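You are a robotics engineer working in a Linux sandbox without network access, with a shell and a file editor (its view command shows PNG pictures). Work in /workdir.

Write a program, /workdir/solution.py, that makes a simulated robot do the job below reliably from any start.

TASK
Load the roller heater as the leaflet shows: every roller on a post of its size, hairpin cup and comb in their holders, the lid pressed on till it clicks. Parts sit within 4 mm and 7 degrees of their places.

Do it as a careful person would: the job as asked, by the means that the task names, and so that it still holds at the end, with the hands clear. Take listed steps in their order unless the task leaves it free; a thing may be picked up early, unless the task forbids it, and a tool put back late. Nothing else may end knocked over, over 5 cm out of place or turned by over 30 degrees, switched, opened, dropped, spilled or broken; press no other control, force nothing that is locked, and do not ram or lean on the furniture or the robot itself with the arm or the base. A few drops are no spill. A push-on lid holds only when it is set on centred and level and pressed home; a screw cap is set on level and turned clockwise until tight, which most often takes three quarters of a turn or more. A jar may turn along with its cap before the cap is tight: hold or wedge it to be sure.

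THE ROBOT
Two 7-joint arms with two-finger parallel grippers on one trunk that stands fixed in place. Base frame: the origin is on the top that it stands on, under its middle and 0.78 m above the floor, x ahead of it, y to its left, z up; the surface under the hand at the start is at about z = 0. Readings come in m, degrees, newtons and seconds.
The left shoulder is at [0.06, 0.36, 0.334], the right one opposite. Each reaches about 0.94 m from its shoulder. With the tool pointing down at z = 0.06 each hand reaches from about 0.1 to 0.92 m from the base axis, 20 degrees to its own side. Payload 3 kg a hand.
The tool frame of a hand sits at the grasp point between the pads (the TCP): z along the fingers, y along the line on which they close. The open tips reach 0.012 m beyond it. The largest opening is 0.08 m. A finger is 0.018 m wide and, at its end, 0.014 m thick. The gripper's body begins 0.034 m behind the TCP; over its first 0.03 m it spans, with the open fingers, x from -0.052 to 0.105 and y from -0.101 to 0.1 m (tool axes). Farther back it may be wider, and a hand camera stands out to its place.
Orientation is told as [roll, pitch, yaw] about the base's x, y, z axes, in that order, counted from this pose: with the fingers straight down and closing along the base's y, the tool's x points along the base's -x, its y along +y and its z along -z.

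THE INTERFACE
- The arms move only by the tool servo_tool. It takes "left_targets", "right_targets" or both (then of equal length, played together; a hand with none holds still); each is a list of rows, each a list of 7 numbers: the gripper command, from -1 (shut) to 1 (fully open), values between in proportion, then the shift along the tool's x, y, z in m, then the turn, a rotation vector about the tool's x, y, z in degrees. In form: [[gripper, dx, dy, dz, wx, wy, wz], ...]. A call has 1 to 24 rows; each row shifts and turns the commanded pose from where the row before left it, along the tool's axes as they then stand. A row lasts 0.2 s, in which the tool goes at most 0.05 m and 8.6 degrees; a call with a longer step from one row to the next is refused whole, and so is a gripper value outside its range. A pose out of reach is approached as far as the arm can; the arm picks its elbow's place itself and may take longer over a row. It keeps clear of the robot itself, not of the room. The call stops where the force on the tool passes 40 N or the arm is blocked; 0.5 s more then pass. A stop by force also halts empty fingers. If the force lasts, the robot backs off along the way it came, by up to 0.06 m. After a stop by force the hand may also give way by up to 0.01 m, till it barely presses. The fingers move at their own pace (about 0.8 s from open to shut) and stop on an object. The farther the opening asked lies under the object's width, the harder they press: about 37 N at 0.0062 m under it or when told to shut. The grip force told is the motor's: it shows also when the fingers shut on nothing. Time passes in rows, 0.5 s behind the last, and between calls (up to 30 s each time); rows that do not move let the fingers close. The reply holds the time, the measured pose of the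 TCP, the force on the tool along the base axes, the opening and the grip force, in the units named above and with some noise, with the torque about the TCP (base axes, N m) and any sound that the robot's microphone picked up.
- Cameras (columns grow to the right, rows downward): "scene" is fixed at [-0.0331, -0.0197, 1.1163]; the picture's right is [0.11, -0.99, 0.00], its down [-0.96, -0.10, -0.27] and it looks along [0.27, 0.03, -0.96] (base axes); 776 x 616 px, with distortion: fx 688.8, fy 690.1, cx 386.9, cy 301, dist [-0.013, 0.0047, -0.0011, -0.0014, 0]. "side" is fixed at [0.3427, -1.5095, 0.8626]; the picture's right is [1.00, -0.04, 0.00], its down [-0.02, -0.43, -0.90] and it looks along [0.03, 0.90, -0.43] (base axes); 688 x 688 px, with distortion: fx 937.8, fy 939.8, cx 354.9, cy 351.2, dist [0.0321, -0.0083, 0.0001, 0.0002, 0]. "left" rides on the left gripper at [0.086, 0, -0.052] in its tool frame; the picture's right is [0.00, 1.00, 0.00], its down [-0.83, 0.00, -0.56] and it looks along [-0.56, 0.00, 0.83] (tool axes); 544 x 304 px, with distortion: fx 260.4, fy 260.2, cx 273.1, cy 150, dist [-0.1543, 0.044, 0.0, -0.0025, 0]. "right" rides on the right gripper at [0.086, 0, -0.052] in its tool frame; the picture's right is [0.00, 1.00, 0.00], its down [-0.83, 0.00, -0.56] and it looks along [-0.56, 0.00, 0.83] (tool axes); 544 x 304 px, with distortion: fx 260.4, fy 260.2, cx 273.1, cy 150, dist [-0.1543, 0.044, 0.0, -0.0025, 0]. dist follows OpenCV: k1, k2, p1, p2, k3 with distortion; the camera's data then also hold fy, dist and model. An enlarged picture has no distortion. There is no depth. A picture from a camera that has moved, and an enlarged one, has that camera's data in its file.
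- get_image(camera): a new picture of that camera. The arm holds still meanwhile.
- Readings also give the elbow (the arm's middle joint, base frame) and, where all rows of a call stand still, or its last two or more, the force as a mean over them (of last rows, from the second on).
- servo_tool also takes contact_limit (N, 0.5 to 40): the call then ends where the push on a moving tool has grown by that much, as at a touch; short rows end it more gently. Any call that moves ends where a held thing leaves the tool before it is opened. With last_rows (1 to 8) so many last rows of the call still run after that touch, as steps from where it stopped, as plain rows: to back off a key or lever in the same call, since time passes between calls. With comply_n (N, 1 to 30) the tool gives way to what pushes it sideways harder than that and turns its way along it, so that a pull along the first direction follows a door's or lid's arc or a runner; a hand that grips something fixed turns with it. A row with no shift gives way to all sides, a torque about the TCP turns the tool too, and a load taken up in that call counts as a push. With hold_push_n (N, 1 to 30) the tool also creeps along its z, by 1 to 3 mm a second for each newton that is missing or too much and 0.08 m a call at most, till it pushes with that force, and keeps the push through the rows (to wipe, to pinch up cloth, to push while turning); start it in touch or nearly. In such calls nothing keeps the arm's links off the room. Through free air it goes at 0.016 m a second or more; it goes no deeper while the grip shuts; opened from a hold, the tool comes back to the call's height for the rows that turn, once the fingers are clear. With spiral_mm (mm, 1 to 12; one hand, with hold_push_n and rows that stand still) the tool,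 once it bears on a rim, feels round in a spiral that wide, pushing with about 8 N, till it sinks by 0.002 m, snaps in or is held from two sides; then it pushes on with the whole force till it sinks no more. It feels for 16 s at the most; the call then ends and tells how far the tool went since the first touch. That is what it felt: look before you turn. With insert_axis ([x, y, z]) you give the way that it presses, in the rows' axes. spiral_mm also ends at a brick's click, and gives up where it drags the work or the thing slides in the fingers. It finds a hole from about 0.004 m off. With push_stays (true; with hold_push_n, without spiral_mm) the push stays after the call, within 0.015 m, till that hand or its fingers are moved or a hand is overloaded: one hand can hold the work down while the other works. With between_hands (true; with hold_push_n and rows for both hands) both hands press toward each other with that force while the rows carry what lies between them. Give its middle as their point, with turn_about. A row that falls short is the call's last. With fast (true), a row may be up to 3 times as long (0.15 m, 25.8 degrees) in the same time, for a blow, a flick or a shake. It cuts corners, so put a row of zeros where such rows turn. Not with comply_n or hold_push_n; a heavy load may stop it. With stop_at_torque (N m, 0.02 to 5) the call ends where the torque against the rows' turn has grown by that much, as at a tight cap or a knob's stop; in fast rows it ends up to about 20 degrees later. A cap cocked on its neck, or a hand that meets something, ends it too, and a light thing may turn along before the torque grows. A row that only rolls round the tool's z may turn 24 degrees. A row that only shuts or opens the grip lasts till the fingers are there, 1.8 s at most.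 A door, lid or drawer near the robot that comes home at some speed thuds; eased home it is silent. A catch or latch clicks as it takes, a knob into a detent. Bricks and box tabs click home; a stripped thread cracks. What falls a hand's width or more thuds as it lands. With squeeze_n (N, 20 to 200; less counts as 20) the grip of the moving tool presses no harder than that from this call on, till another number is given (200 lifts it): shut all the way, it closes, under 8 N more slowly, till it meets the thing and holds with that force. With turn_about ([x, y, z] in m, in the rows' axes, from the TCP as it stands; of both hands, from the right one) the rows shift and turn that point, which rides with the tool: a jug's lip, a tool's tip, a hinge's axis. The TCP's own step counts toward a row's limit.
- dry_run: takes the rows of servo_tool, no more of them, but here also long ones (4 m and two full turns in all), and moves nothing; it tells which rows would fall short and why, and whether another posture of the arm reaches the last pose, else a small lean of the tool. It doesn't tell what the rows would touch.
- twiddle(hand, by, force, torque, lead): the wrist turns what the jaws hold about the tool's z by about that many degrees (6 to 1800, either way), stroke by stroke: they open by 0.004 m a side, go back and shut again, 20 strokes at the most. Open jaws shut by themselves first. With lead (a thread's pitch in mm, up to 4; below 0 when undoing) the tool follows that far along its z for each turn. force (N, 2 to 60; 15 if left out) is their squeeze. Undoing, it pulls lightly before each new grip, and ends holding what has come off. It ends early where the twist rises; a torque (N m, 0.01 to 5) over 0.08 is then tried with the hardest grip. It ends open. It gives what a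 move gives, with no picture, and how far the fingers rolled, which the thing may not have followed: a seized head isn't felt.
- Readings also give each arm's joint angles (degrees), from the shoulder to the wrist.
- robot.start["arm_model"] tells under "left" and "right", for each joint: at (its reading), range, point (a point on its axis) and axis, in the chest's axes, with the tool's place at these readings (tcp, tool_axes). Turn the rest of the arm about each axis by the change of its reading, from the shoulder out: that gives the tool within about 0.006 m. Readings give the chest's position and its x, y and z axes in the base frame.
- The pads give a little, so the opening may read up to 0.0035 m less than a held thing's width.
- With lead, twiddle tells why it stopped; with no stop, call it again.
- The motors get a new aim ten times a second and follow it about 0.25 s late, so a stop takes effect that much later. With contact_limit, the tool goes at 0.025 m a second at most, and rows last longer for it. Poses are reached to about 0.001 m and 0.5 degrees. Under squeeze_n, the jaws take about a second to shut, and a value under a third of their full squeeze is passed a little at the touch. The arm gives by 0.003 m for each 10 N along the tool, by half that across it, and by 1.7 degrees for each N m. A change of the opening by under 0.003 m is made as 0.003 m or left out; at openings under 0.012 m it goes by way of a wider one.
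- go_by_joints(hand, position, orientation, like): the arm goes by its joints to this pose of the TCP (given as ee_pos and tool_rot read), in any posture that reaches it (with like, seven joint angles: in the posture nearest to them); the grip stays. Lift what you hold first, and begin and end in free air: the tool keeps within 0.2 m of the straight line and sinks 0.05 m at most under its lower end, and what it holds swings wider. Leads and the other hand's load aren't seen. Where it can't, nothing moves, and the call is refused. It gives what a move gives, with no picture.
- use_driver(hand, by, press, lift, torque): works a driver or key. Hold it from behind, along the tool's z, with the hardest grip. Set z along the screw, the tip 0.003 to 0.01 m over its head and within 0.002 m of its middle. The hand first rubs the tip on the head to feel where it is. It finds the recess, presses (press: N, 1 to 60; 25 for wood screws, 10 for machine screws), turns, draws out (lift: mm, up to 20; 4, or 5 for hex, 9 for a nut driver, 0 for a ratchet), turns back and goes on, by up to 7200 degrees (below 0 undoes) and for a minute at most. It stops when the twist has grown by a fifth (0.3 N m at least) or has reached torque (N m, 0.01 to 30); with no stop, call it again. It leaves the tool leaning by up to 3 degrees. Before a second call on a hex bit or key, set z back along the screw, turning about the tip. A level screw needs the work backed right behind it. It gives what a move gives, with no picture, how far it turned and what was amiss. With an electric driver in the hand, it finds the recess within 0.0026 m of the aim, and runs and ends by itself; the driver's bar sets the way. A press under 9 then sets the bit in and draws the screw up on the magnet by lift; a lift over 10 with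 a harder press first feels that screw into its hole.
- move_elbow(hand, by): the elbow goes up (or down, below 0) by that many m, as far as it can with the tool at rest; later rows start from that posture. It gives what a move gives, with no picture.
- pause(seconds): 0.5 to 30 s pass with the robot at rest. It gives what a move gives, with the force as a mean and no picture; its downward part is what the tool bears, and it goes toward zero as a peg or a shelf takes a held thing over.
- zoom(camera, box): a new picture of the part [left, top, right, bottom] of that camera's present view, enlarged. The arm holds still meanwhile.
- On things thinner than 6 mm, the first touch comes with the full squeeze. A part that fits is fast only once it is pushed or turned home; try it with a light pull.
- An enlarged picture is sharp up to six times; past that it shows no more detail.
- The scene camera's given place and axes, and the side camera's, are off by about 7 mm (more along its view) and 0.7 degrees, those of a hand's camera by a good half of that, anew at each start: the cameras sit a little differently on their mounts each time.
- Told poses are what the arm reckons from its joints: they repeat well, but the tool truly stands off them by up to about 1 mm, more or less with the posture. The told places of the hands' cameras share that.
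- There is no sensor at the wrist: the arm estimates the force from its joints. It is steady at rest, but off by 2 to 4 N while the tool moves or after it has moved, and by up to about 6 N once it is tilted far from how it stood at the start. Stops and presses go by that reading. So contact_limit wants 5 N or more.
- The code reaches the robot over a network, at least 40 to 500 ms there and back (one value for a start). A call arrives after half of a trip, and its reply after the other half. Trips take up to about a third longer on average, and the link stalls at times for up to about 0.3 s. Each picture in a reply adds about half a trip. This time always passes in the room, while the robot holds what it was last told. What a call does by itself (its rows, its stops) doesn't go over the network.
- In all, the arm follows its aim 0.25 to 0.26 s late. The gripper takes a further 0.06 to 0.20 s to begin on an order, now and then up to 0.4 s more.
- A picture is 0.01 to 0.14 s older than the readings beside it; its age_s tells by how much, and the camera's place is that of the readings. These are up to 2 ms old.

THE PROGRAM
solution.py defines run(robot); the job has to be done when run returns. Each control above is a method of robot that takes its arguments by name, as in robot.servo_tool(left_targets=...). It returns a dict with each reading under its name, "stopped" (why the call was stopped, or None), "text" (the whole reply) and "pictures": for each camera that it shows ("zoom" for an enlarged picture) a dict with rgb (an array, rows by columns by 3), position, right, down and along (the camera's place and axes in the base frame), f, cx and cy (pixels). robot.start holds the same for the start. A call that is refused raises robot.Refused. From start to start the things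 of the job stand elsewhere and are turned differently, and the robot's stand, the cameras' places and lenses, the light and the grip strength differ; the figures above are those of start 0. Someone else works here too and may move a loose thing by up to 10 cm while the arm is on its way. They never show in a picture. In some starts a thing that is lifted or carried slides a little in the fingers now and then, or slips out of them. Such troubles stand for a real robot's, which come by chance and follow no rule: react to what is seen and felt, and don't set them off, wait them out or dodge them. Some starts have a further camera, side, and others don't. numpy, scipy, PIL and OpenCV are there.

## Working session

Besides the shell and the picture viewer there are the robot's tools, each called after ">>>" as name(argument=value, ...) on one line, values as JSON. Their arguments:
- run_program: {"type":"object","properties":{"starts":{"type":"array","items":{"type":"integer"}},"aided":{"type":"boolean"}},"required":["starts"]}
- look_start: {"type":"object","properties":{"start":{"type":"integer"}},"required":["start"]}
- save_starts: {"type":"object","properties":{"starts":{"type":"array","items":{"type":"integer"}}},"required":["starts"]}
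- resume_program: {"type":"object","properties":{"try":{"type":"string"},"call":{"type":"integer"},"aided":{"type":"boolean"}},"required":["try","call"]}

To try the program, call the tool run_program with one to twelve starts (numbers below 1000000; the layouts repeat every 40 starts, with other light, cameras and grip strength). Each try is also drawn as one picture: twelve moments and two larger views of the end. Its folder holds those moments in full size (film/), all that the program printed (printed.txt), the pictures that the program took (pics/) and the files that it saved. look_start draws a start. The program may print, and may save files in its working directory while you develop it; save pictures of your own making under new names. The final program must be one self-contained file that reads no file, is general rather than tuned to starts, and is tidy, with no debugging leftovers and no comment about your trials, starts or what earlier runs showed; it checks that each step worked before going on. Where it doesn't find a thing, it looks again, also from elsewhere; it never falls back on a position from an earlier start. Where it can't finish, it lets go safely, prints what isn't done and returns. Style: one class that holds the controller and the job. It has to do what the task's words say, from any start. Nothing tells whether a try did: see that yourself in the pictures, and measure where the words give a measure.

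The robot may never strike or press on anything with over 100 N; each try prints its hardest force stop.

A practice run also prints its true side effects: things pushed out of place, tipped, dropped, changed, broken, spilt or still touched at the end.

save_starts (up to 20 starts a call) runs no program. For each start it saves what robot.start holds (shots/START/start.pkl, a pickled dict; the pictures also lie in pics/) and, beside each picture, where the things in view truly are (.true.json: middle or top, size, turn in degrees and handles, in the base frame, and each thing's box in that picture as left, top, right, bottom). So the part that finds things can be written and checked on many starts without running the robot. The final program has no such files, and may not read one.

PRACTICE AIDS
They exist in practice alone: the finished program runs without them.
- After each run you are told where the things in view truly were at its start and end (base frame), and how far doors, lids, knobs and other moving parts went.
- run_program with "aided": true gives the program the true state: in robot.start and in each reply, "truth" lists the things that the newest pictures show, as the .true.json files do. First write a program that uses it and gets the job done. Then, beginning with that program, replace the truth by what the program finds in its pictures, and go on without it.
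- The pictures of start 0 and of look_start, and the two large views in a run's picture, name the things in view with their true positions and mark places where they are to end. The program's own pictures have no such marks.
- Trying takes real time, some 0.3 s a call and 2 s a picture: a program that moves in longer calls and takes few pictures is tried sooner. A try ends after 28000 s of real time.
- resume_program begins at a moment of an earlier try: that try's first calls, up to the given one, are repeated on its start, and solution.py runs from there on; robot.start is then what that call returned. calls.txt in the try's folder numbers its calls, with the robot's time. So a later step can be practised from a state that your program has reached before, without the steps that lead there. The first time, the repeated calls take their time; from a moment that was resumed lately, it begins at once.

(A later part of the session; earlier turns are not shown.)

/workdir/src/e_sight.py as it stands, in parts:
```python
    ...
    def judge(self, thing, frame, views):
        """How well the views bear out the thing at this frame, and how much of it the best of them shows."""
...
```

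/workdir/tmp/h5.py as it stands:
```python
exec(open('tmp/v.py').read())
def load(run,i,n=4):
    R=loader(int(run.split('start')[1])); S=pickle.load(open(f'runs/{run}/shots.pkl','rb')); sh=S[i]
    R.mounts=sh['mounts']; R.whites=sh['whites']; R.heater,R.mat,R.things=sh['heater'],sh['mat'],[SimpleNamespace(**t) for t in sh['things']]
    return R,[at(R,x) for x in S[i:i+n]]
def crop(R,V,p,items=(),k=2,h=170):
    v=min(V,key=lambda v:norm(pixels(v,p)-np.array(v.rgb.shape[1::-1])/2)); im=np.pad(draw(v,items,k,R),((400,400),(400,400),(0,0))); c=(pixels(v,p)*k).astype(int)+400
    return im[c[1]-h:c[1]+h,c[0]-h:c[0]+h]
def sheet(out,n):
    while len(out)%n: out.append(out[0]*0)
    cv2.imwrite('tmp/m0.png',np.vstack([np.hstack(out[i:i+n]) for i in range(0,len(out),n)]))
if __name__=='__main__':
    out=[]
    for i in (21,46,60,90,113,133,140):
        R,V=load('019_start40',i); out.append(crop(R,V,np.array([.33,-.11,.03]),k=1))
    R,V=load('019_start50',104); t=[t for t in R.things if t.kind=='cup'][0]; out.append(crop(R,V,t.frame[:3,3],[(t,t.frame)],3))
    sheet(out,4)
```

```bash
cd /workdir && grep -n -B12 -A5 -E "stop=.*(40 N|passed|force)" runs/032_start262/log.txt | grep -v SNAP | cut -c1-260 | tail -50; echo ------; sed -n '/TAKE comb/,$p' runs/032_start246/log.txt | grep -v SNAP | cut -c1-230 | head -70
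```

```text
292-  #384 servo r {} t=620.5 p=[0.3986, -0.5964, 0.5304] rot=[-0.1, -0.3, 0.0] F=[1.2, -0.1, 1.2] T=[-0.17, 0.25, -0.02] w=0.031 g=0.0 stop=None []
294-  SIGHT lid moved [-3.7  2.4  2.8] err  [1.  0.7]
295-  #390 servo r {'contact_limit': 15} t=633.1 p=[0.3545, 0.3431, 0.1496] rot=[0.2, -0.6, 89.7] F=[0.7, 0.3, 1.2] T=[-0.07, 0.24, 0.14] w=0.031 g=0.1 stop=None []
297-  SIGHT lid moved [ 0.3 -0.6  0.7] err  [0.96 0.62]
298-  #392 servo r {'contact_limit': 15} t=634.4 p=[0.3548, 0.343, 0.1353] rot=[0.3, -0.1, 89.7] F=[0.0, 0.8, -0.4] T=[-0.2, 0.25, 0.1] w=0.031 g=0.0 stop=None []
299-  #393 servo r {'contact_limit': 10} t=635.9 p=[0.3548, 0.3428, 0.1095] rot=[0.3, -0.1, 89.7] F=[1.3, 2.0, 0.3] T=[-0.16, 0.52, -0.09] w=0.031 g=0.0 stop=None []
300-  #394 servo r {'squeeze_n': 40} t=636.9 p=[0.3547, 0.3429, 0.1095] rot=[0.3, -0.1, 89.7] F=[0.9, 2.1, 0.5] T=[-0.15, 0.56, -0.04] w=0.0138 g=28.6 stop=None []
301-  #395 servo r {} t=637.9 p=[0.3551, 0.3434, 0.1397] rot=[0.3, 0.0, 89.7] F=[0.5, 1.0, -2.4] T=[-0.27, 0.16, -0.01] w=0.0138 g=29.0 stop=None []
302-SETDOWN
303-  #397 servo r {'contact_limit': 15} t=640.7 p=[0.4181, 0.3508, 0.1233] rot=[0.0, 0.0, 89.8] F=[1.6, 1.1, -2.3] T=[-0.26, 0.3, -0.07] w=0.0138 g=28.9 stop=None []
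304:  #398 servo r {'contact_limit': 6} t=642.3 p=[0.4182, 0.3511, 0.1094] rot=[0.1, 0.0, 89.8] F=[0.9, 1.9, -0.2] T=[-0.25, 0.19, 0.12] w=0.0138 g=28.5 stop=stopped in row 4 (right hand): the force on the tool changed by as much as was asked; the commanded po
305-  #399 servo r {} t=643.4 p=[0.4182, 0.3511, 0.1095] rot=[0.1, 0.0, 89.8] F=[1.3, 1.9, 0.5] T=[-0.37, 0.19, 0.09] w=0.0258 g=0.2 stop=None []
306-  #400 servo r {} t=644.6 p=[0.4183, 0.3516, 0.1602] rot=[0.0, 0.0, 89.8] F=[1.0, -0.4, -0.7] T=[0.03, 0.44, -0.07] w=0.0258 g=0.0 stop=None []
307-SURVEY shots 117 120 missing {} seated 11
308-TAKE comb [0.2117 0.3171 0.029 ]  right 8.1 0.0119 
309-  #411 servo r {} t=668.6 p=[0.3981, -0.5974, 0.5302] rot=[0.0, 0.0, -0.2] F=[1.4, 1.2, -0.3] T=[-0.18, 0.41, -0.02] w=0.0208 g=0.0 stop=None []
--
314-  SIGHT comb moved [-0.  0. -0.] err  [1. 1.]
315-  #419 servo r {'contact_limit': 15} t=682.2 p=[0.2159, 0.2651, 0.0711] rot=[8.2, -11.8, 87.7] F=[1.7, 0.2, 0.7] T=[-0.32, 0.48, 0.02] w=0.0208 g=0.0 stop=None []
316-  #420 servo r {'contact_limit': 10} t=683.7 p=[0.2156, 0.2654, 0.0456] rot=[8.2, -11.8, 87.7] F=[1.5, 1.3, -0.1] T=[-0.31, 0.25, 0.14] w=0.0208 g=0.1 stop=None []
317-  #421 servo r {'squeeze_n': 40} t=684.7 p=[0.2146, 0.2651, 0.0455] rot=[8.3, -11.8, 88.2] F=[-1.1, 1.3, 0.0] T=[-0.3, 0.38, 0.07] w=0.0044 g=29.2 stop=None []
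318-  #422 servo r {} t=686.4 p=[0.2153, 0.2642, 0.156] rot=[8.2, -11.8, 88.2] F=[2.2, -0.8, 0.4] T=[-0.25, 0.54, -0.15] w=0.0044 g=29.0 stop=None []
319-SEAT right 0 0.003 5.2 0.0066
321-  LOAD comb slid [0.2 0.  0.8] 0.1 err  [0.76 0.46]
322-  #426 servo r {} t=693.4 p=[0.21, 0.1379, 0.1687] rot=[0.0, -12.0, -90.2] F=[0.8, 0.6, -0.3] T=[-0.08, 0.36, -0.14] w=0.0044 g=29.3 stop=None []
323-  #427 servo r {'contact_limit': 15} t=696.3 p=[0.2092, 0.1346, 0.1086] rot=[-0.1, -17.5, -90.3] F=[0.8, 0.8, 1.4] T=[-0.12, 0.15, -0.09] w=0.0044 g=29.5 stop=None []
324-  #428 servo r {'contact_limit': 6} t=699.1 p=[0.2096, 0.1353, 0.0895] rot=[-0.2, -17.5, -90.3] F=[1.2, -0.5, 0.7] T=[0.14, 0.43, -0.1] w=0.0044 g=28.9 stop=None []
325:  #429 servo r {'contact_limit': 5} t=703.3 p=[0.2096, 0.1444, 0.0887] rot=[-0.2, -17.9, -90.2] F=[-0.1, -0.8, 0.0] T=[0.02, 0.14, -0.02] w=0.0044 g=29.1 stop=stopped in row 19 (right hand): the force on the tool changed by as much as was asked; the comman
326-  #430 servo r {'contact_limit': 7} t=704.5 p=[0.2093, 0.1405, 0.0892] rot=[-0.2, -11.8, -90.2] F=[1.0, -0.1, 0.3] T=[-0.02, 0.2, -0.02] w=0.0044 g=29.2 stop=None []
327-  #431 servo r {'contact_limit': 7} t=705.5 p=[0.2096, 0.1406, 0.085] rot=[-0.3, -11.9, -90.3] F=[1.6, 0.3, 1.7] T=[0.07, 0.32, 0.04] w=0.0044 g=29.8 stop=None []
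328-  THREAD [0.5 2.8 3.8]
329-  #432 servo r {} t=706.9 p=[0.2097, 0.1406, 0.085] rot=[-0.3, -11.9, -90.3] F=[1.9, 0.3, 1.7] T=[0.06, 0.31, 0.05] w=0.0114 g=0.1 stop=None []
330-  #433 servo r {} t=708.1 p=[0.2102, 0.1402, 0.1358] rot=[-0.3, -11.9, -90.3] F=[2.0, -0.4, -0.2] T=[-0.14, 0.3, 0.06] w=0.0114 g=0.0 stop=None []
--
342-  #449 servo r {'contact_limit': 15} t=735.5 p=[0.4182, 0.3522, 0.1501] rot=[0.6, 0.0, 89.6] F=[1.5, -0.1, 0.5] T=[-0.19, 0.39, -0.11] w=0.0304 g=0.0 stop=None []
344-  SIGHT lid moved [ 1.2 -0.8  0.6] err  [0.95 0.62]
345-  #451 servo r {'contact_limit': 15} t=737.0 p=[0.4186, 0.3516, 0.1358] rot=[0.3, -0.2, 89.6] F=[1.9, -0.4, 0.8] T=[-0.24, 0.43, 0.05] w=0.0304 g=0.1 stop=None []
346-  #452 servo r {'contact_limit': 10} t=738.6 p=[0.4189, 0.3519, 0.1109] rot=[0.3, -0.2, 89.5] F=[0.1, 0.8, -0.6] T=[-0.36, 0.09, -0.1] w=0.0304 g=0.0 stop=None []
347-  #453 servo r {'squeeze_n': 40} t=739.7 p=[0.4189, 0.3519, 0.1108] rot=[0.3, -0.2, 89.6] F=[-0.1, 1.3, -0.6] T=[-0.4, 0.03, -0.09] w=0.0138 g=29.2 stop=None []
348-  #454 servo r {} t=741.4 p=[0.4185, 0.3513, 0.2207] rot=[0.4, -0.1, 89.6] F=[0.9, 1.3, -0.7] T=[-0.31, 0.3, -0.17] w=0.0138 g=28.8 stop=None []
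349-SEAT right 0 0 0.5 0.0192
351-  LOAD lid slid [0. 0. 0.] 0.0 err  [0.91 0.49]
352-  #457 servo r {} t=745.9 p=[0.3173, 0.0412, 0.2288] rot=[0.1, 0.0, 90.1] F=[0.1, 2.0, -1.0] T=[-0.36, 0.16, -0.01] w=0.0138 g=29.7 stop=None []
353-  #458 servo r {'contact_limit': 7} t=746.7 p=[0.3172, 0.0409, 0.2271] rot=[0.1, 0.0, 90.1] F=[0.9, 1.1, -0.2] T=[-0.13, 0.21, 0.03] w=0.0138 g=29.2 stop=None []
354:  #459 servo r {'contact_limit': 7} t=751.0 p=[0.3172, 0.0415, 0.1465] rot=[0.1, -0.1, 90.0] F=[0.1, 1.1, 0.2] T=[-0.21, 0.19, 0.02] w=0.0138 g=29.5 stop=stopped in row 18 (right hand): the force on the tool changed by as much as was asked; the commanded p
355-  #460 servo r {'hold_push_n': 12} t=752.9 p=[0.3173, 0.0416, 0.1464] rot=[0.1, -0.1, 90.1] F=[-1.7, 0.6, 9.9] T=[-0.36, 0.32, 0.0] w=0.0138 g=29.5 stop=None []
356-  #461 servo r {'hold_push_n': 18} t=754.9 p=[0.3174, 0.0419, 0.1463] rot=[0.1, -0.1, 90.1] F=[-3.4, -1.7, 17.0] T=[-0.43, 0.39, 0.0] w=0.0137 g=29.2 stop=None []
357-  #462 servo r {'hold_push_n': 24} t=756.8 p=[0.3168, 0.0417, 0.1452] rot=[0.0, -0.2, 90.1] F=[-5.0, -7.3, 22.3] T=[-0.48, 0.18, -0.07] w=0.0138 g=28.6 stop=None ['heard: snap']
358-  #463 servo r {} t=758.2 p=[0.3168, 0.0417, 0.1453] rot=[0.1, -0.2, 90.1] F=[0.3, 0.8, -0.1] T=[-0.31, 0.2, -0.02] w=0.0198 g=0.1 stop=None []
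359-  #464 servo r {} t=759.3 p=[0.3168, 0.0414, 0.1866] rot=[0.0, -0.2, 90.1] F=[-0.5, 0.9, -1.9] T=[-0.25, 0.13, -0.09] w=0.0198 g=0.0 stop=None []
------
TAKE comb [0.2597 0.3199 0.029 ]  right 5.1 0.02 
  #343 servo r {} t=646.5 p=[0.3985, -0.5966, 0.5308] rot=[0.1, 0.1, 0.0] F=[-0.4, -0.4, 0.1] T=[0.12, 0.06, -0.1] w=0.0209 g=0.0 stop=None []
  SIGHT comb moved [ 0.3 -0.   0. ] err  [0.97 1.  ]
  #349 servo r {'contact_limit': 15} t=660.8 p=[0.2605, 0.3026, 0.0866] rot=[-0.1, -0.2, 89.6] F=[-0.5, 0.0, 0.4] T=[-0.04, 0.0, 0.07] w=0.0209 g=0.1 stop=None []
  SIGHT comb moved [ 0.2 -0.  -0. ] err  [0.97 1.  ]
  #351 servo r {'contact_limit': 15} t=662.8 p=[0.2609, 0.3027, 0.0717] rot=[-0.1, -0.2, 90.1] F=[-0.3, 0.0, -0.5] T=[0.03, -0.04, 0.11] w=0.0209 g=0.1 stop=None []
  #352 servo r {'contact_limit': 10} t=665.4 p=[0.2602, 0.3029, 0.0464] rot=[0.0, -0.1, 90.1] F=[-0.2, 0.0, 0.2] T=[0.13, -0.05, 0.08] w=0.0209 g=0.1 stop=None []
  #353 servo r {'squeeze_n': 40} t=666.8 p=[0.2603, 0.3029, 0.0463] rot=[0.0, -0.1, 90.1] F=[-0.4, 0.2, 0.3] T=[0.1, -0.04, 0.05] w=0.0045 g=23.8 stop=None []
  #354 servo r {} t=668.7 p=[0.2604, 0.3025, 0.1563] rot=[0.0, -0.1, 90.1] F=[-0.1, -0.3, -1.4] T=[-0.01, 0.08, -0.23] w=0.0042 g=24.1 stop=None []
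SEAT right 0 0.003 2.8 0.0063
  LOAD comb slid [0. 0. 0.] 0.0 err  [0.6  0.38]
  #357 servo r {} t=672.7 p=[0.2588, 0.0684, 0.1681] rot=[0.2, 0.0, 90.3] F=[0.0, -1.0, -0.8] T=[0.23, 0.14, 0.05] w=0.0042 g=24.3 stop=None []
  #358 servo r {'contact_limit': 15} t=675.8 p=[0.2599, 0.0713, 0.1131] rot=[0.0, -6.3, 90.1] F=[-0.1, -1.6, 2.1] T=[0.17, 0.01, 0.03] w=0.0042 g=24.2 stop=None []
  #359 servo r {'contact_limit': 6} t=677.9 p=[0.2592, 0.0702, 0.1049] rot=[0.1, -5.8, 90.1] F=[-1.1, -4.2, 1.2] T=[-0.1, -0.02, -0.26] w=0.0042 g=24.1 stop=stopped in row 7 (right hand): the force on the tool changed by as much a
  #360 servo r {} t=679.0 p=[0.2591, 0.0697, 0.1248] rot=[0.1, -5.9, 90.1] F=[-0.5, 0.7, -0.7] T=[-0.13, -0.05, -0.19] w=0.0042 g=24.5 stop=None []
  CAUGHT comb [ 0.   1.1 44.5]
  #361 servo r {'contact_limit': 15} t=680.4 p=[0.2599, 0.0711, 0.1118] rot=[0.0, -6.2, 90.1] F=[-0.5, -0.5, -1.0] T=[-0.04, 0.01, 0.05] w=0.0042 g=24.0 stop=None []
  #362 servo r {'contact_limit': 6} t=682.2 p=[0.2599, 0.0706, 0.1073] rot=[0.0, -6.2, 90.1] F=[0.1, -1.1, 0.3] T=[0.13, 0.0, 0.0] w=0.0042 g=24.0 stop=stopped in row 5 (right hand): the force on the tool changed by as much as was
  #363 servo r {} t=683.2 p=[0.2598, 0.0707, 0.1265] rot=[-0.1, -6.2, 90.1] F=[0.3, -0.3, -0.6] T=[0.05, 0.14, -0.33] w=0.0042 g=23.9 stop=None []
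  CAUGHT comb [-0.3  2.1 46.2]
  #364 servo r {'contact_limit': 15} t=684.8 p=[0.258, 0.0713, 0.111] rot=[0.0, -6.2, 90.1] F=[-1.3, -1.9, 1.1] T=[0.02, -0.05, 0.13] w=0.0042 g=23.9 stop=None []
  #365 servo r {'contact_limit': 6} t=686.8 p=[0.2581, 0.0702, 0.1043] rot=[0.0, -6.0, 90.1] F=[0.3, -4.1, 0.2] T=[0.12, 0.13, -0.12] w=0.0042 g=24.7 stop=stopped in row 6 (right hand): the force on the tool changed by as much as 
  #366 servo r {} t=687.8 p=[0.2575, 0.0698, 0.1249] rot=[-0.1, -6.3, 90.1] F=[-0.6, -0.4, -1.3] T=[0.06, -0.02, -0.3] w=0.0042 g=23.9 stop=None []
  CAUGHT comb [-0.6  1.2 44.6]
  #367 servo r {'contact_limit': 15} t=689.3 p=[0.2589, 0.078, 0.1122] rot=[-0.1, -6.4, 90.1] F=[-0.8, -1.7, 0.1] T=[0.18, -0.16, 0.11] w=0.0042 g=24.2 stop=None []
  #368 servo r {'contact_limit': 6} t=692.7 p=[0.2594, 0.0781, 0.0928] rot=[0.0, -6.3, 90.1] F=[-0.6, -0.7, -0.3] T=[0.07, 0.0, -0.01] w=0.0043 g=24.0 stop=stopped in row 11 (right hand): the force on the tool changed by as much a
  #369 servo r {'contact_limit': 5} t=698.0 p=[0.2594, 0.0627, 0.0931] rot=[0.0, -6.2, 90.1] F=[-0.9, -0.3, -0.1] T=[0.02, 0.06, -0.03] w=0.0043 g=23.7 stop=None []
  #370 servo r {'contact_limit': 7} t=699.8 p=[0.2595, 0.0654, 0.0925] rot=[0.1, -1.6, 89.9] F=[-1.7, -0.8, 1.7] T=[-0.08, -0.07, -0.04] w=0.0043 g=24.3 stop=stopped in row 4 (right hand): the force on the tool changed by as much 
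  #371 servo r {} t=700.9 p=[0.2589, 0.0643, 0.1117] rot=[0.1, -1.7, 90.0] F=[0.8, -0.6, -1.0] T=[0.06, -0.01, -0.11] w=0.0043 g=24.5 stop=None []
  CAUGHT comb [ -0.1 -11.3  31.4]
  #372 servo r {'contact_limit': 15} t=702.0 p=[0.2587, 0.0636, 0.1103] rot=[0.0, -6.0, 90.3] F=[-0.9, -1.4, -0.4] T=[0.18, -0.07, -0.11] w=0.0043 g=24.1 stop=None []
  #373 servo r {'contact_limit': 6} t=705.0 p=[0.2586, 0.0637, 0.0948] rot=[0.1, -5.9, 90.3] F=[-0.2, -1.8, 2.0] T=[0.22, 0.01, 0.07] w=0.0043 g=24.5 stop=stopped in row 11 (right hand): the force on the tool changed by as much as
  #374 servo r {'contact_limit': 5} t=708.8 p=[0.2588, 0.0562, 0.0952] rot=[0.1, -6.0, 90.3] F=[-0.3, 0.3, 0.1] T=[0.06, 0.09, -0.11] w=0.0043 g=23.8 stop=stopped in row 14 (right hand): the force on the tool changed by as much as
  #375 servo r {'contact_limit': 7} t=710.4 p=[0.2589, 0.0602, 0.0916] rot=[0.0, 0.0, 90.3] F=[-0.1, 0.4, 1.4] T=[0.2, -0.09, -0.05] w=0.0043 g=23.9 stop=None []
  #376 servo r {'contact_limit': 7} t=712.0 p=[0.2586, 0.0609, 0.0905] rot=[0.0, -0.2, 90.3] F=[-0.4, 0.9, 0.4] T=[0.18, -0.09, -0.05] w=0.0043 g=24.2 stop=stopped in row 3 (right hand): the force on the tool changed by as much as
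  THREAD [-0.5 -0.7 10.2]
  #377 servo r {} t=713.2 p=[0.259, 0.0595, 0.0905] rot=[0.0, -0.2, 90.3] F=[-0.6, -0.2, 0.8] T=[0.01, 0.0, -0.06] w=0.0113 g=0.0 stop=None []
  #378 servo r {} t=714.6 p=[0.2585, 0.0588, 0.1405] rot=[0.0, -0.2, 90.3] F=[1.6, -1.2, -1.9] T=[0.12, 0.32, -0.22] w=0.0113 g=0.1 stop=None []
  COMBFIT [0.99 1.  ] [259.0238  84.421   63.0048] [-0. -0.] None
  COMBFIT [0.07 1.  ] [259.0272  86.2944  70.0053] [-0.   6.7] None
  COMBFIT [0.04 1.  ] [259.0135  93.5468  70.0052] [-0.   6.7] None
  COMBFIT [0.07 1.  ] [259.0339  82.588   70.001 ] [-0.  -6.7] None
  COMBFIT [0.07 1.  ] [259.0305  82.319   70.0127] [-0.  -6.7] None
SURVEY shots 110 113 missing {} seated 12
TAKE lid [0.463  0.3262 0.0498]  left 0.7 0.0301 
  #389 servo l {} t=734.9 p=[0.3984, 0.5973, 0.5309] rot=[-0.1, -0.1, -0.1] F=[1.0, 0.3, -1.4] T=[0.1, 0.26, 0.08] w=0.03 g=0.1 stop=None []
  SIGHT lid moved [ 0.2 -0.7  1.9] err  [0.91 0.74]
  #393 servo l {'contact_limit': 15} t=741.6 p=[0.4638, 0.3257, 0.1486] rot=[-0.5, 0.1, -89.9] F=[-0.1, -0.4, -0.9] T=[0.16, 0.09, 0.04] w=0.03 g=0.1 stop=None []
  SIGHT lid moved [0.2 0.1 0.6] err  [0.92 0.62]
  #395 servo l {'contact_limit': 15} t=743.5 p=[0.4635, 0.3257, 0.1345] rot=[-0.1, -0.1, -89.9] F=[-0.5, 0.6, 0.1] T=[0.15, -0.09, 0.06] w=0.03 g=0.0 stop=None []
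  #396 servo l {'contact_limit': 10} t=745.4 p=[0.4632, 0.3258, 0.109] rot=[-0.1, -0.1, -89.9] F=[0.5, 0.0, 2.2] T=[0.15, 0.22, 0.28] w=0.03 g=0.1 stop=None []
  #397 servo l {'squeeze_n': 40} t=746.8 p=[0.4632, 0.3258, 0.1092] rot=[-0.1, -0.1, -90.0] F=[0.7, 0.1, 2.1] T=[0.35, 0.19, 0.27] w=0.0139 g=24.6 stop=None []
  #398 servo l {} t=748.5 p=[0.4629, 0.3256, 0.2058] rot=[-0.1, -0.1, -89.9] F=[0.1, 0.1, -1.0] T=[0.03, 0.11, 0.05] w=0.0 g=19.0 stop=stopped in row 5 (left hand): the held thing left the tool; the commanded pose is now the measu
Setback: the lid part slipped out of the left hand
  GONE lid [0.4633 0.3256 0.0524] None 0.4586927518297731 err 
SURVEY shots 116 119 missing {} seated 12
TAKE lid [0.4496 0.323  0.0499]  right 1.1 0.0429 
  #404 servo r {} t=764.8 p=[0.3993, -0.5973, 0.531] rot=[-0.1, -0.1, -0.1] F=[-0.6, 0.2, -2.6] T=[0.04, 0.03, -0.15] w=0.0302 g=0.0 stop=None []
  SIGHT lid moved [0.3 2.  2.8] err  [0.98 0.74]
  #409 servo r {'contact_limit': 15} t=774.0 p=[0.4502, 0.3245, 0.1498] rot=[0.4, -0.5, 94.5] F=[0.4, 0.6, -0.1] T=[-0.14, 0.0, 0.04] w=0.0302 g=0.1 stop=None []
  SIGHT lid moved [ 0.1 -0.3  0.6] err  [0.96 0.64]
  #411 servo r {'contact_limit': 15} t=775.9 p=[0.4503, 0.3249, 0.135] rot=[0.4, -0.5, 94.5] F=[0.8, -1.2, -0.2] T=[0.22, 0.03, 0.19] w=0.0302 g=0.1 stop=None []
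  #412 servo r {'contact_limit': 10} t=777.7 p=[0.4503, 0.3245, 0.1106] rot=[0.4, -0.5, 94.5] F=[-0.1, -0.9, 0.6] T=[0.08, 0.0, 0.16] w=0.0302 g=0.1 stop=None []
  #413 servo r {'squeeze_n': 40} t=779.2 p=[0.4502, 0.3245, 0.1105] rot=[0.3, -0.5, 94.5] F=[-0.9, -0.9, 0.4] T=[0.13, -0.07, 0.11] w=0.0139 g=24.1 stop=None []
  #414 servo r {} t=781.0 p=[0.4502, 0.3245, 0.2201] rot=[0.4, -0.5, 94.5] F=[2.1, 0.3, -3.2] T=[-0.03, 0.22, -0.1] w=0.0139 g=24.2 stop=None []
SEAT right 0 0 0.5 0.0189
  LOAD lid slid [-0.4  0.  -0.9] 0.3 err  [0.93 0.38]
  #417 servo r {} t=786.2 p=[0.367, 0.0413, 0.2276] rot=[0.1, -0.2, 90.2] F=[1.5, 0.0, -2.4] T=[0.16, 0.27, -0.07] w=0.0139 g=23.9 stop=None []
  #418 servo r {'contact_limit': 7} t=787.2 p=[0.3675, 0.0403, 0.2242] rot=[0.1, -0.2, 90.2] F=[0.6, -0.3, -1.3] T=[-0.03, 0.17, -0.04] w=0.0139 g=23.7 stop=None []
  #419 servo r {'contact_limit': 7} t=791.8 p=[0.367, 0.0408, 0.1459] rot=[0.1, -0.2, 90.2] F=[-0.4, 0.9, -0.8] T=[-0.08, -0.01, -0.08] w=0.0139 g=24.1 stop=stopped in row 18 (right hand): the force on the tool changed by as much 
```

```bash
cd /workdir && grep -n "stop=" runs/032_start262/log.txt | grep -v "stop=None" | grep -v "changed by as much" | cut -c1-420; grep -i -n "force" runs/032_start262/calls.txt | head; for r in runs/0*_start{4,44,84,124,204,244}; do [ -f $r/log.txt ] && echo $r && grep -A30 -E "TAKE (comb|lid.*aside)" $r/log.txt | grep -E "^(TAKE|SEAT|MEET|Setb|SETD|  THREAD|  CAUGHT|The|Not)" | cut -c1-120; done; grep -h "TAKE comb" runs/02[59]*/log.txt runs/032*/log.txt | sort | cut -c1-100 | head -50
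```

```text
153:  #209 servo l {'contact_limit': 7} t=378.0 p=[0.3134, 0.1333, 0.1022] rot=[0.0, -0.2, -15.2] F=[-0.7, 1.0, 3.2] T=[-0.17, -0.02, 0.01] w=0.0319 g=28.8 stop=stopped in row 12 (left hand): the force on the tool passed its limit at 43 N (the readings are from after the stop); the commanded pose is now the measured one []
runs/016_start44
TAKE lid [0.3439 0.3503 0.0517]  right 15.6 0.0929 aside
SETDOWN
TAKE comb [0.199  0.3298 0.029 ]  left 12.6 0.01 
Setback: the left hand ended 1 mm from its goal (stopped in row 1 (left hand): the force on the tool changed by as much 
TAKE comb [0.199  0.3296 0.0291]  left 12.7 0.0099 
Setback: the left hand ended 2 mm from its goal (stopped in row 2 (left hand): the force on the tool passed its limit at
TAKE comb [0.199  0.3301 0.0292]  left 12.6 0.0104 
Setback: the left hand ended 3 mm from its goal (stopped in row 1 (left hand): the force on the tool passed its limit at
TAKE comb [0.1989 0.3296 0.0292]  left 12.7 0.0099 
Setback: the left hand ended 1 mm from its goal (stopped in row 2 (left hand): the force on the tool changed by as much 
TAKE comb [0.1989 0.3298 0.0292]  left 12.6 0.0101 
Setback: the left hand ended 2 mm from its goal (stopped in row 2 (left hand): the force on the tool passed its limit at
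TAKE comb [0.199  0.3298 0.0293]  left 12.6 0.0101 
Setback: the left hand ended 2 mm from its goal (stopped in row 2 (left hand): the force on the tool passed its limit at
TAKE comb [0.1989 0.3298 0.0293]  left 12.6 0.0101 
SEAT left 0 0.006 12.5 0.0017
TAKE lid [0.4053 0.353  0.0528]  right 1.1 0.0342 
SEAT right 0 0 0.7 0.019
runs/017_start84
TAKE lid [0.3429 0.3495 0.0514]  right 16.5 0.0932 aside
SETDOWN
TAKE comb [0.1981 0.327  0.029 ]  right 14.5 0.0078 
Setback: the comb part is not as it was
TAKE comb [0.1981 0.3269 0.029 ]  right 14.5 0.0079 
Setback: the comb part is not as it was
TAKE comb [0.1981 0.3269 0.029 ]  right 14.5 0.008 
Setback: the comb part is not as it was
TAKE comb [0.1981 0.3269 0.029 ]  right 14.5 0.0081 
Setback: the comb part is not as it was
TAKE comb [0.1981 0.3269 0.029 ]  right 14.4 0.0082 
Setback: the comb part is not as it was
TAKE comb [0.1981 0.3269 0.029 ]  right 14.4 0.0083 
Setback: the comb part is not as it was
TAKE comb [0.1981 0.3269 0.029 ]  right 14.4 0.0084 
Setback: the comb part is not as it was
TAKE comb [0.1981 0.3268 0.029 ]  right 14.4 0.0085 
Setback: the comb part is not as it was
Not loaded: comb (1), lid (1)
runs/019_start124
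TAKE lid [0.3426 0.3502 0.0527]  right 16.5 0.0941 aside
SETDOWN
TAKE comb [0.1983 0.3267 0.0289]  right 14.8 0.0071 
SEAT right 0 0.003 8.7 0.0069
TAKE lid [0.4041 0.3599 0.0532]  right 1.2 0.0346 
runs/032_start244
TAKE lid [0.343  0.3511 0.0509]  right 16.5 0.0911 aside
SETDOWN
Setback: the right hand ended 6 mm from its goal (None)
TAKE comb [0.1979 0.3289 0.0274]  right 13.7 0.0117 
SEAT right 0 0.003 8.8 0.0068
Setback: the right hand ended 46 mm from its goal (None)
SETDOWN
Not loaded: comb (1), lid (1)
TAKE comb [0.1979 0.3289 0.0274]  right 13.7 0.0117 
TAKE comb [0.203  0.2782 0.029 ]  right 5.1 0.0218 
TAKE comb [0.2031 0.2782 0.029 ]  right 5.1 0.0248 
TAKE comb [0.2094 0.3193 0.029 ]  right 11.6 0.0196 
TAKE comb [0.2117 0.3171 0.029 ]  right 8.1 0.0119 
TAKE comb [0.251  0.0467 0.063 ]  right 5.6 0.0104 
TAKE comb [0.2511 0.3325 0.029 ]  right 6.4 0.0153 
TAKE comb [0.2558 0.3738 0.029 ]  right 8.8 0.0083 
TAKE comb [0.2578 0.2825 0.029 ]  right 4.2 0.0206 
TAKE comb [0.2585 0.4185 0.029 ]  left 8.6 0.0178 
TAKE comb [0.2588 0.3685 0.029 ]  right 7.7 0.0084 
TAKE comb [0.2589 0.3694 0.0291]  right 8.3 0.0062 
TAKE comb [0.259  0.3684 0.0291]  right 8.3 0.0059 
TAKE comb [0.2595 0.3691 0.029 ]  right 7.9 0.0075 
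TAKE comb [0.2597 0.3199 0.029 ]  right 5.1 0.02 
TAKE comb [0.2597 0.3685 0.029 ]  right 6.8 0.0128 
TAKE comb [0.2598 0.3713 0.029 ]  right 6.8 0.0298 
TAKE comb [0.2599 0.4187 0.029 ]  left 8.6 0.0189 
TAKE comb [0.26   0.2696 0.029 ]  right 3.7 0.0187 
TAKE comb [0.2602 0.369  0.029 ]  right 7.3 0.0097 
TAKE comb [0.2602 0.3696 0.029 ]  right 7.3 0.0101 
TAKE comb [0.2603 0.2694 0.029 ]  right 3.7 0.0193 
TAKE comb [0.2604 0.3691 0.029 ]  right 7.7 0.0083 
TAKE comb [0.2604 0.4194 0.029 ]  right 8.5 0.009 
TAKE comb [0.2605 0.369  0.029 ]  right 7.6 0.0085 
TAKE comb [0.2605 0.3694 0.029 ]  right 7.7 0.0081 
TAKE comb [0.2605 0.3717 0.029 ]  right 7.5 0.0091 
TAKE comb [0.2607 0.2693 0.029 ]  right 3.7 0.0196 
TAKE comb [0.2607 0.3192 0.0278]  right 5.2 0.0203 
TAKE comb [0.2608 0.2702 0.0289]  right 3.7 0.0202 
TAKE comb [0.261  0.2693 0.029 ]  right 3.7 0.0183 
TAKE comb [0.2613 0.2686 0.029 ]  right 3.7 0.0204 
TAKE comb [0.2649 0.3762 0.0289]  right 6.9 0.0154 
TAKE comb [0.2652 0.3763 0.0289]  right 7.1 0.0154 
TAKE comb [0.2665 0.3782 0.0301]  right 8.3 0.0197 
TAKE comb [0.2666 0.3785 0.0291]  right 6.8 0.0195 
```

```bash
cd /workdir && cat > tmp/i9.py <<'E'
__name__='x'; exec(open('tmp/h5.py').read())
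out=[]
S=pickle.load(open('runs/032_start244/shots.pkl','rb'))
last=None
for i,s in enumerate(S):
    t=[t for t in s['things'] if t['kind']=='comb']
    if t and (last is None or norm(t[0]['frame'][:3,3]-last)>.002): print(i,s['tag'],t[0]['frame'][:3,3]*1000); last=t[0]['frame'][:3,3]
for i,n in ((15,4),(129,4),(137,1),(162,1)):
    R,V=load('032_start244',i,n); R2,_=load('032_start244',i+n,1)
    t=[t for t in R2.things if t.kind=='comb'][0]; f=t.frame.copy(); g=f.copy(); g[:3,3]=[.198,.328,.029]
    out+=[crop(R,V,g[:3,3],[(t,f)],2,200),crop(R,V,g[:3,3],[(t,g)],2,200)]
    print(R.judge(t,f,V),R.judge(t,g,V))
sheet(out,4)
E
python tmp/i9.py
```

```text
20 take large [197.67 342.41  28.99]
143 survey [197.99 339.01  27.57]
148 survey [198.29 336.77  26.7 ]
153 survey [197.85 334.66  28.1 ]
158 survey [198.05 331.19  27.57]
174 take comb [197.91 328.87  27.42]Traceback (most recent call last):
  File "/workdir/tmp/i9.py", line 10, in <module>
    t=[t for t in R2.things if t.kind=='comb'][0]; f=t.frame.copy(); g=f.copy(); g[:3,3]=[.198,.328,.029]
      ~~~~~~~~~~~~~~~~~~~~~~~~~~~~~~~~~~~~~~~~^^^
IndexError: list index out of range
```

View /workdir/tmp/m0.png

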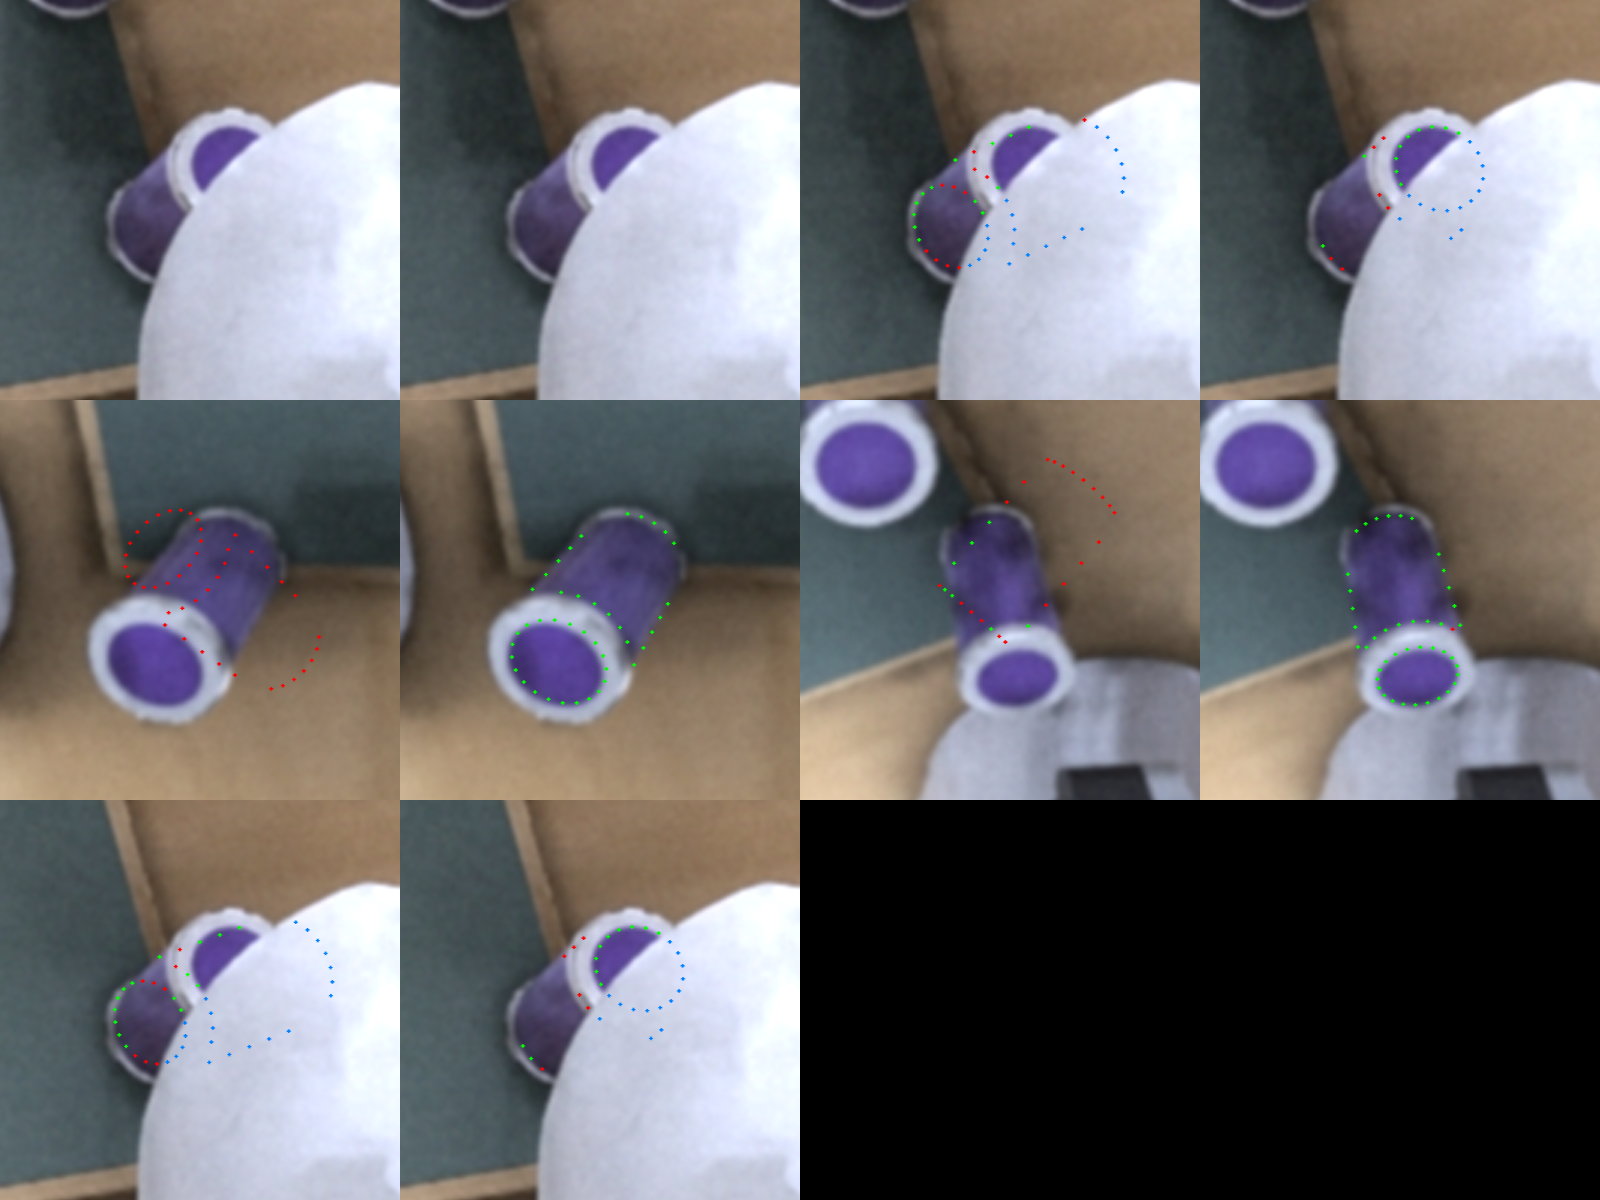

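```bash
cd /workdir && sed -i 's/((15,4),(129,4),(137,1),(162,1))/((19,1),(129,4),(137,1),(162,1))/' tmp/i9.py && python tmp/i9.py; grep -B6 -A4 "#209" runs/032_start262/log.txt | cut -c1-250; head -30 runs/032_start244/log.txt | cut -c1-150 | grep -v "  #"
```

```text
20 take large [197.67 342.41  28.99]
143 survey [197.99 339.01  27.57]
148 survey [198.29 336.77  26.7 ]
153 survey [197.85 334.66  28.1 ]
158 survey [198.05 331.19  27.57]
174 take comb [197.91 328.87  27.42]
(np.float64(0.8701124913182354), np.float64(1.0)) (np.float64(0.21999999999999997), np.float64(1.0))
(np.float64(0.3), np.float64(0.1875)) (np.float64(1.0), np.float64(0.3125))
(np.float64(0.06), np.float64(0.2777777777777778)) (np.float64(0.9250673330102069), np.float64(1.0))
(np.float64(1.0), np.float64(0.9444444444444444)) (np.float64(0.9663134601072403), np.float64(1.0))
  #204 servo l {} t=369.4 p=[0.2806, -0.3, 0.1706] rot=[0.0, -0.1, -75.0] F=[-0.9, 1.7, 0.4] T=[-0.17, -0.07, 0.19] w=0.0319 g=29.3 stop=None []
SEAT left 0 0 1.4 0.0109
  SNAP 65 left seat medium
  LOAD medium slid [0. 0. 0.] 0.0 err  [0.71 0.82]
  #207 servo l {} t=373.4 p=[0.3134, 0.1337, 0.1796] rot=[0.0, -0.2, -15.2] F=[0.7, -0.1, 1.6] T=[0.05, 0.02, 0.03] w=0.0319 g=28.6 stop=None []
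  #208 servo l {'contact_limit': 7} t=375.0 p=[0.3134, 0.1338, 0.1533] rot=[0.0, -0.2, -15.2] F=[-0.6, 1.2, 3.1] T=[-0.16, -0.09, 0.04] w=0.0319 g=28.7 stop=None []
  #209 servo l {'contact_limit': 7} t=378.0 p=[0.3134, 0.1333, 0.1022] rot=[0.0, -0.2, -15.2] F=[-0.7, 1.0, 3.2] T=[-0.17, -0.02, 0.01] w=0.0319 g=28.8 stop=stopped in row 12 (left hand): the force on the tool passed its limit at 43 N (the readings a
  #210 servo l {} t=379.0 p=[0.3134, 0.1333, 0.1021] rot=[0.0, -0.1, -15.2] F=[-1.0, 1.1, 2.7] T=[-0.19, 0.02, 0.02] w=0.0379 g=0.1 stop=None []
  #211 servo l {} t=379.9 p=[0.313, 0.1329, 0.1522] rot=[0.0, -0.2, -15.2] F=[0.7, 1.7, -1.4] T=[-0.2, 0.06, -0.02] w=0.0379 g=0.0 stop=None []
SURVEY shots 66 69 missing {} seated 5
TAKE medium [ 0.4236 -0.2277  0.0405]  right 1.4 0.0457 
  SNAP 0 scene 
  SNAP 5 right survey
  SNAP 6 right survey
  SNAP 7 right survey
  SNAP 8 right survey
  SNAP 9 right survey
  SNAP 10 left survey
  SNAP 11 left survey
  SNAP 12 left survey
  SNAP 13 left survey
  SNAP 14 left survey
CALIB 10 [0.2839 0.049  0.009 ] [ 0.0002 -0.      0.1806] mat [0.0298 0.0029 0.    ] {'scene': array([1.0014, 1.014 , 0.9847]), 'right': array([1.0181
  SNAP 19 left survey
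SURVEY shots 15 19 missing {} seated 0
TAKE large [ 0.2718 -0.1461  0.0402]  left 0.7 0.0149 
  SNAP 20 left take large
  SIGHT large moved [-1.8 -1.  -0.4] err  [0.87 1.  ]
  SNAP 21 left take large
  SIGHT large moved [-0.  -0.1  0.5] err  [0.95 1.  ]
SEAT left 0 0 0.6 0.0119
  SNAP 22 left seat large
  LOAD large slid [0. 0. 0.] 0.0 err  [0.98 1.  ]
```

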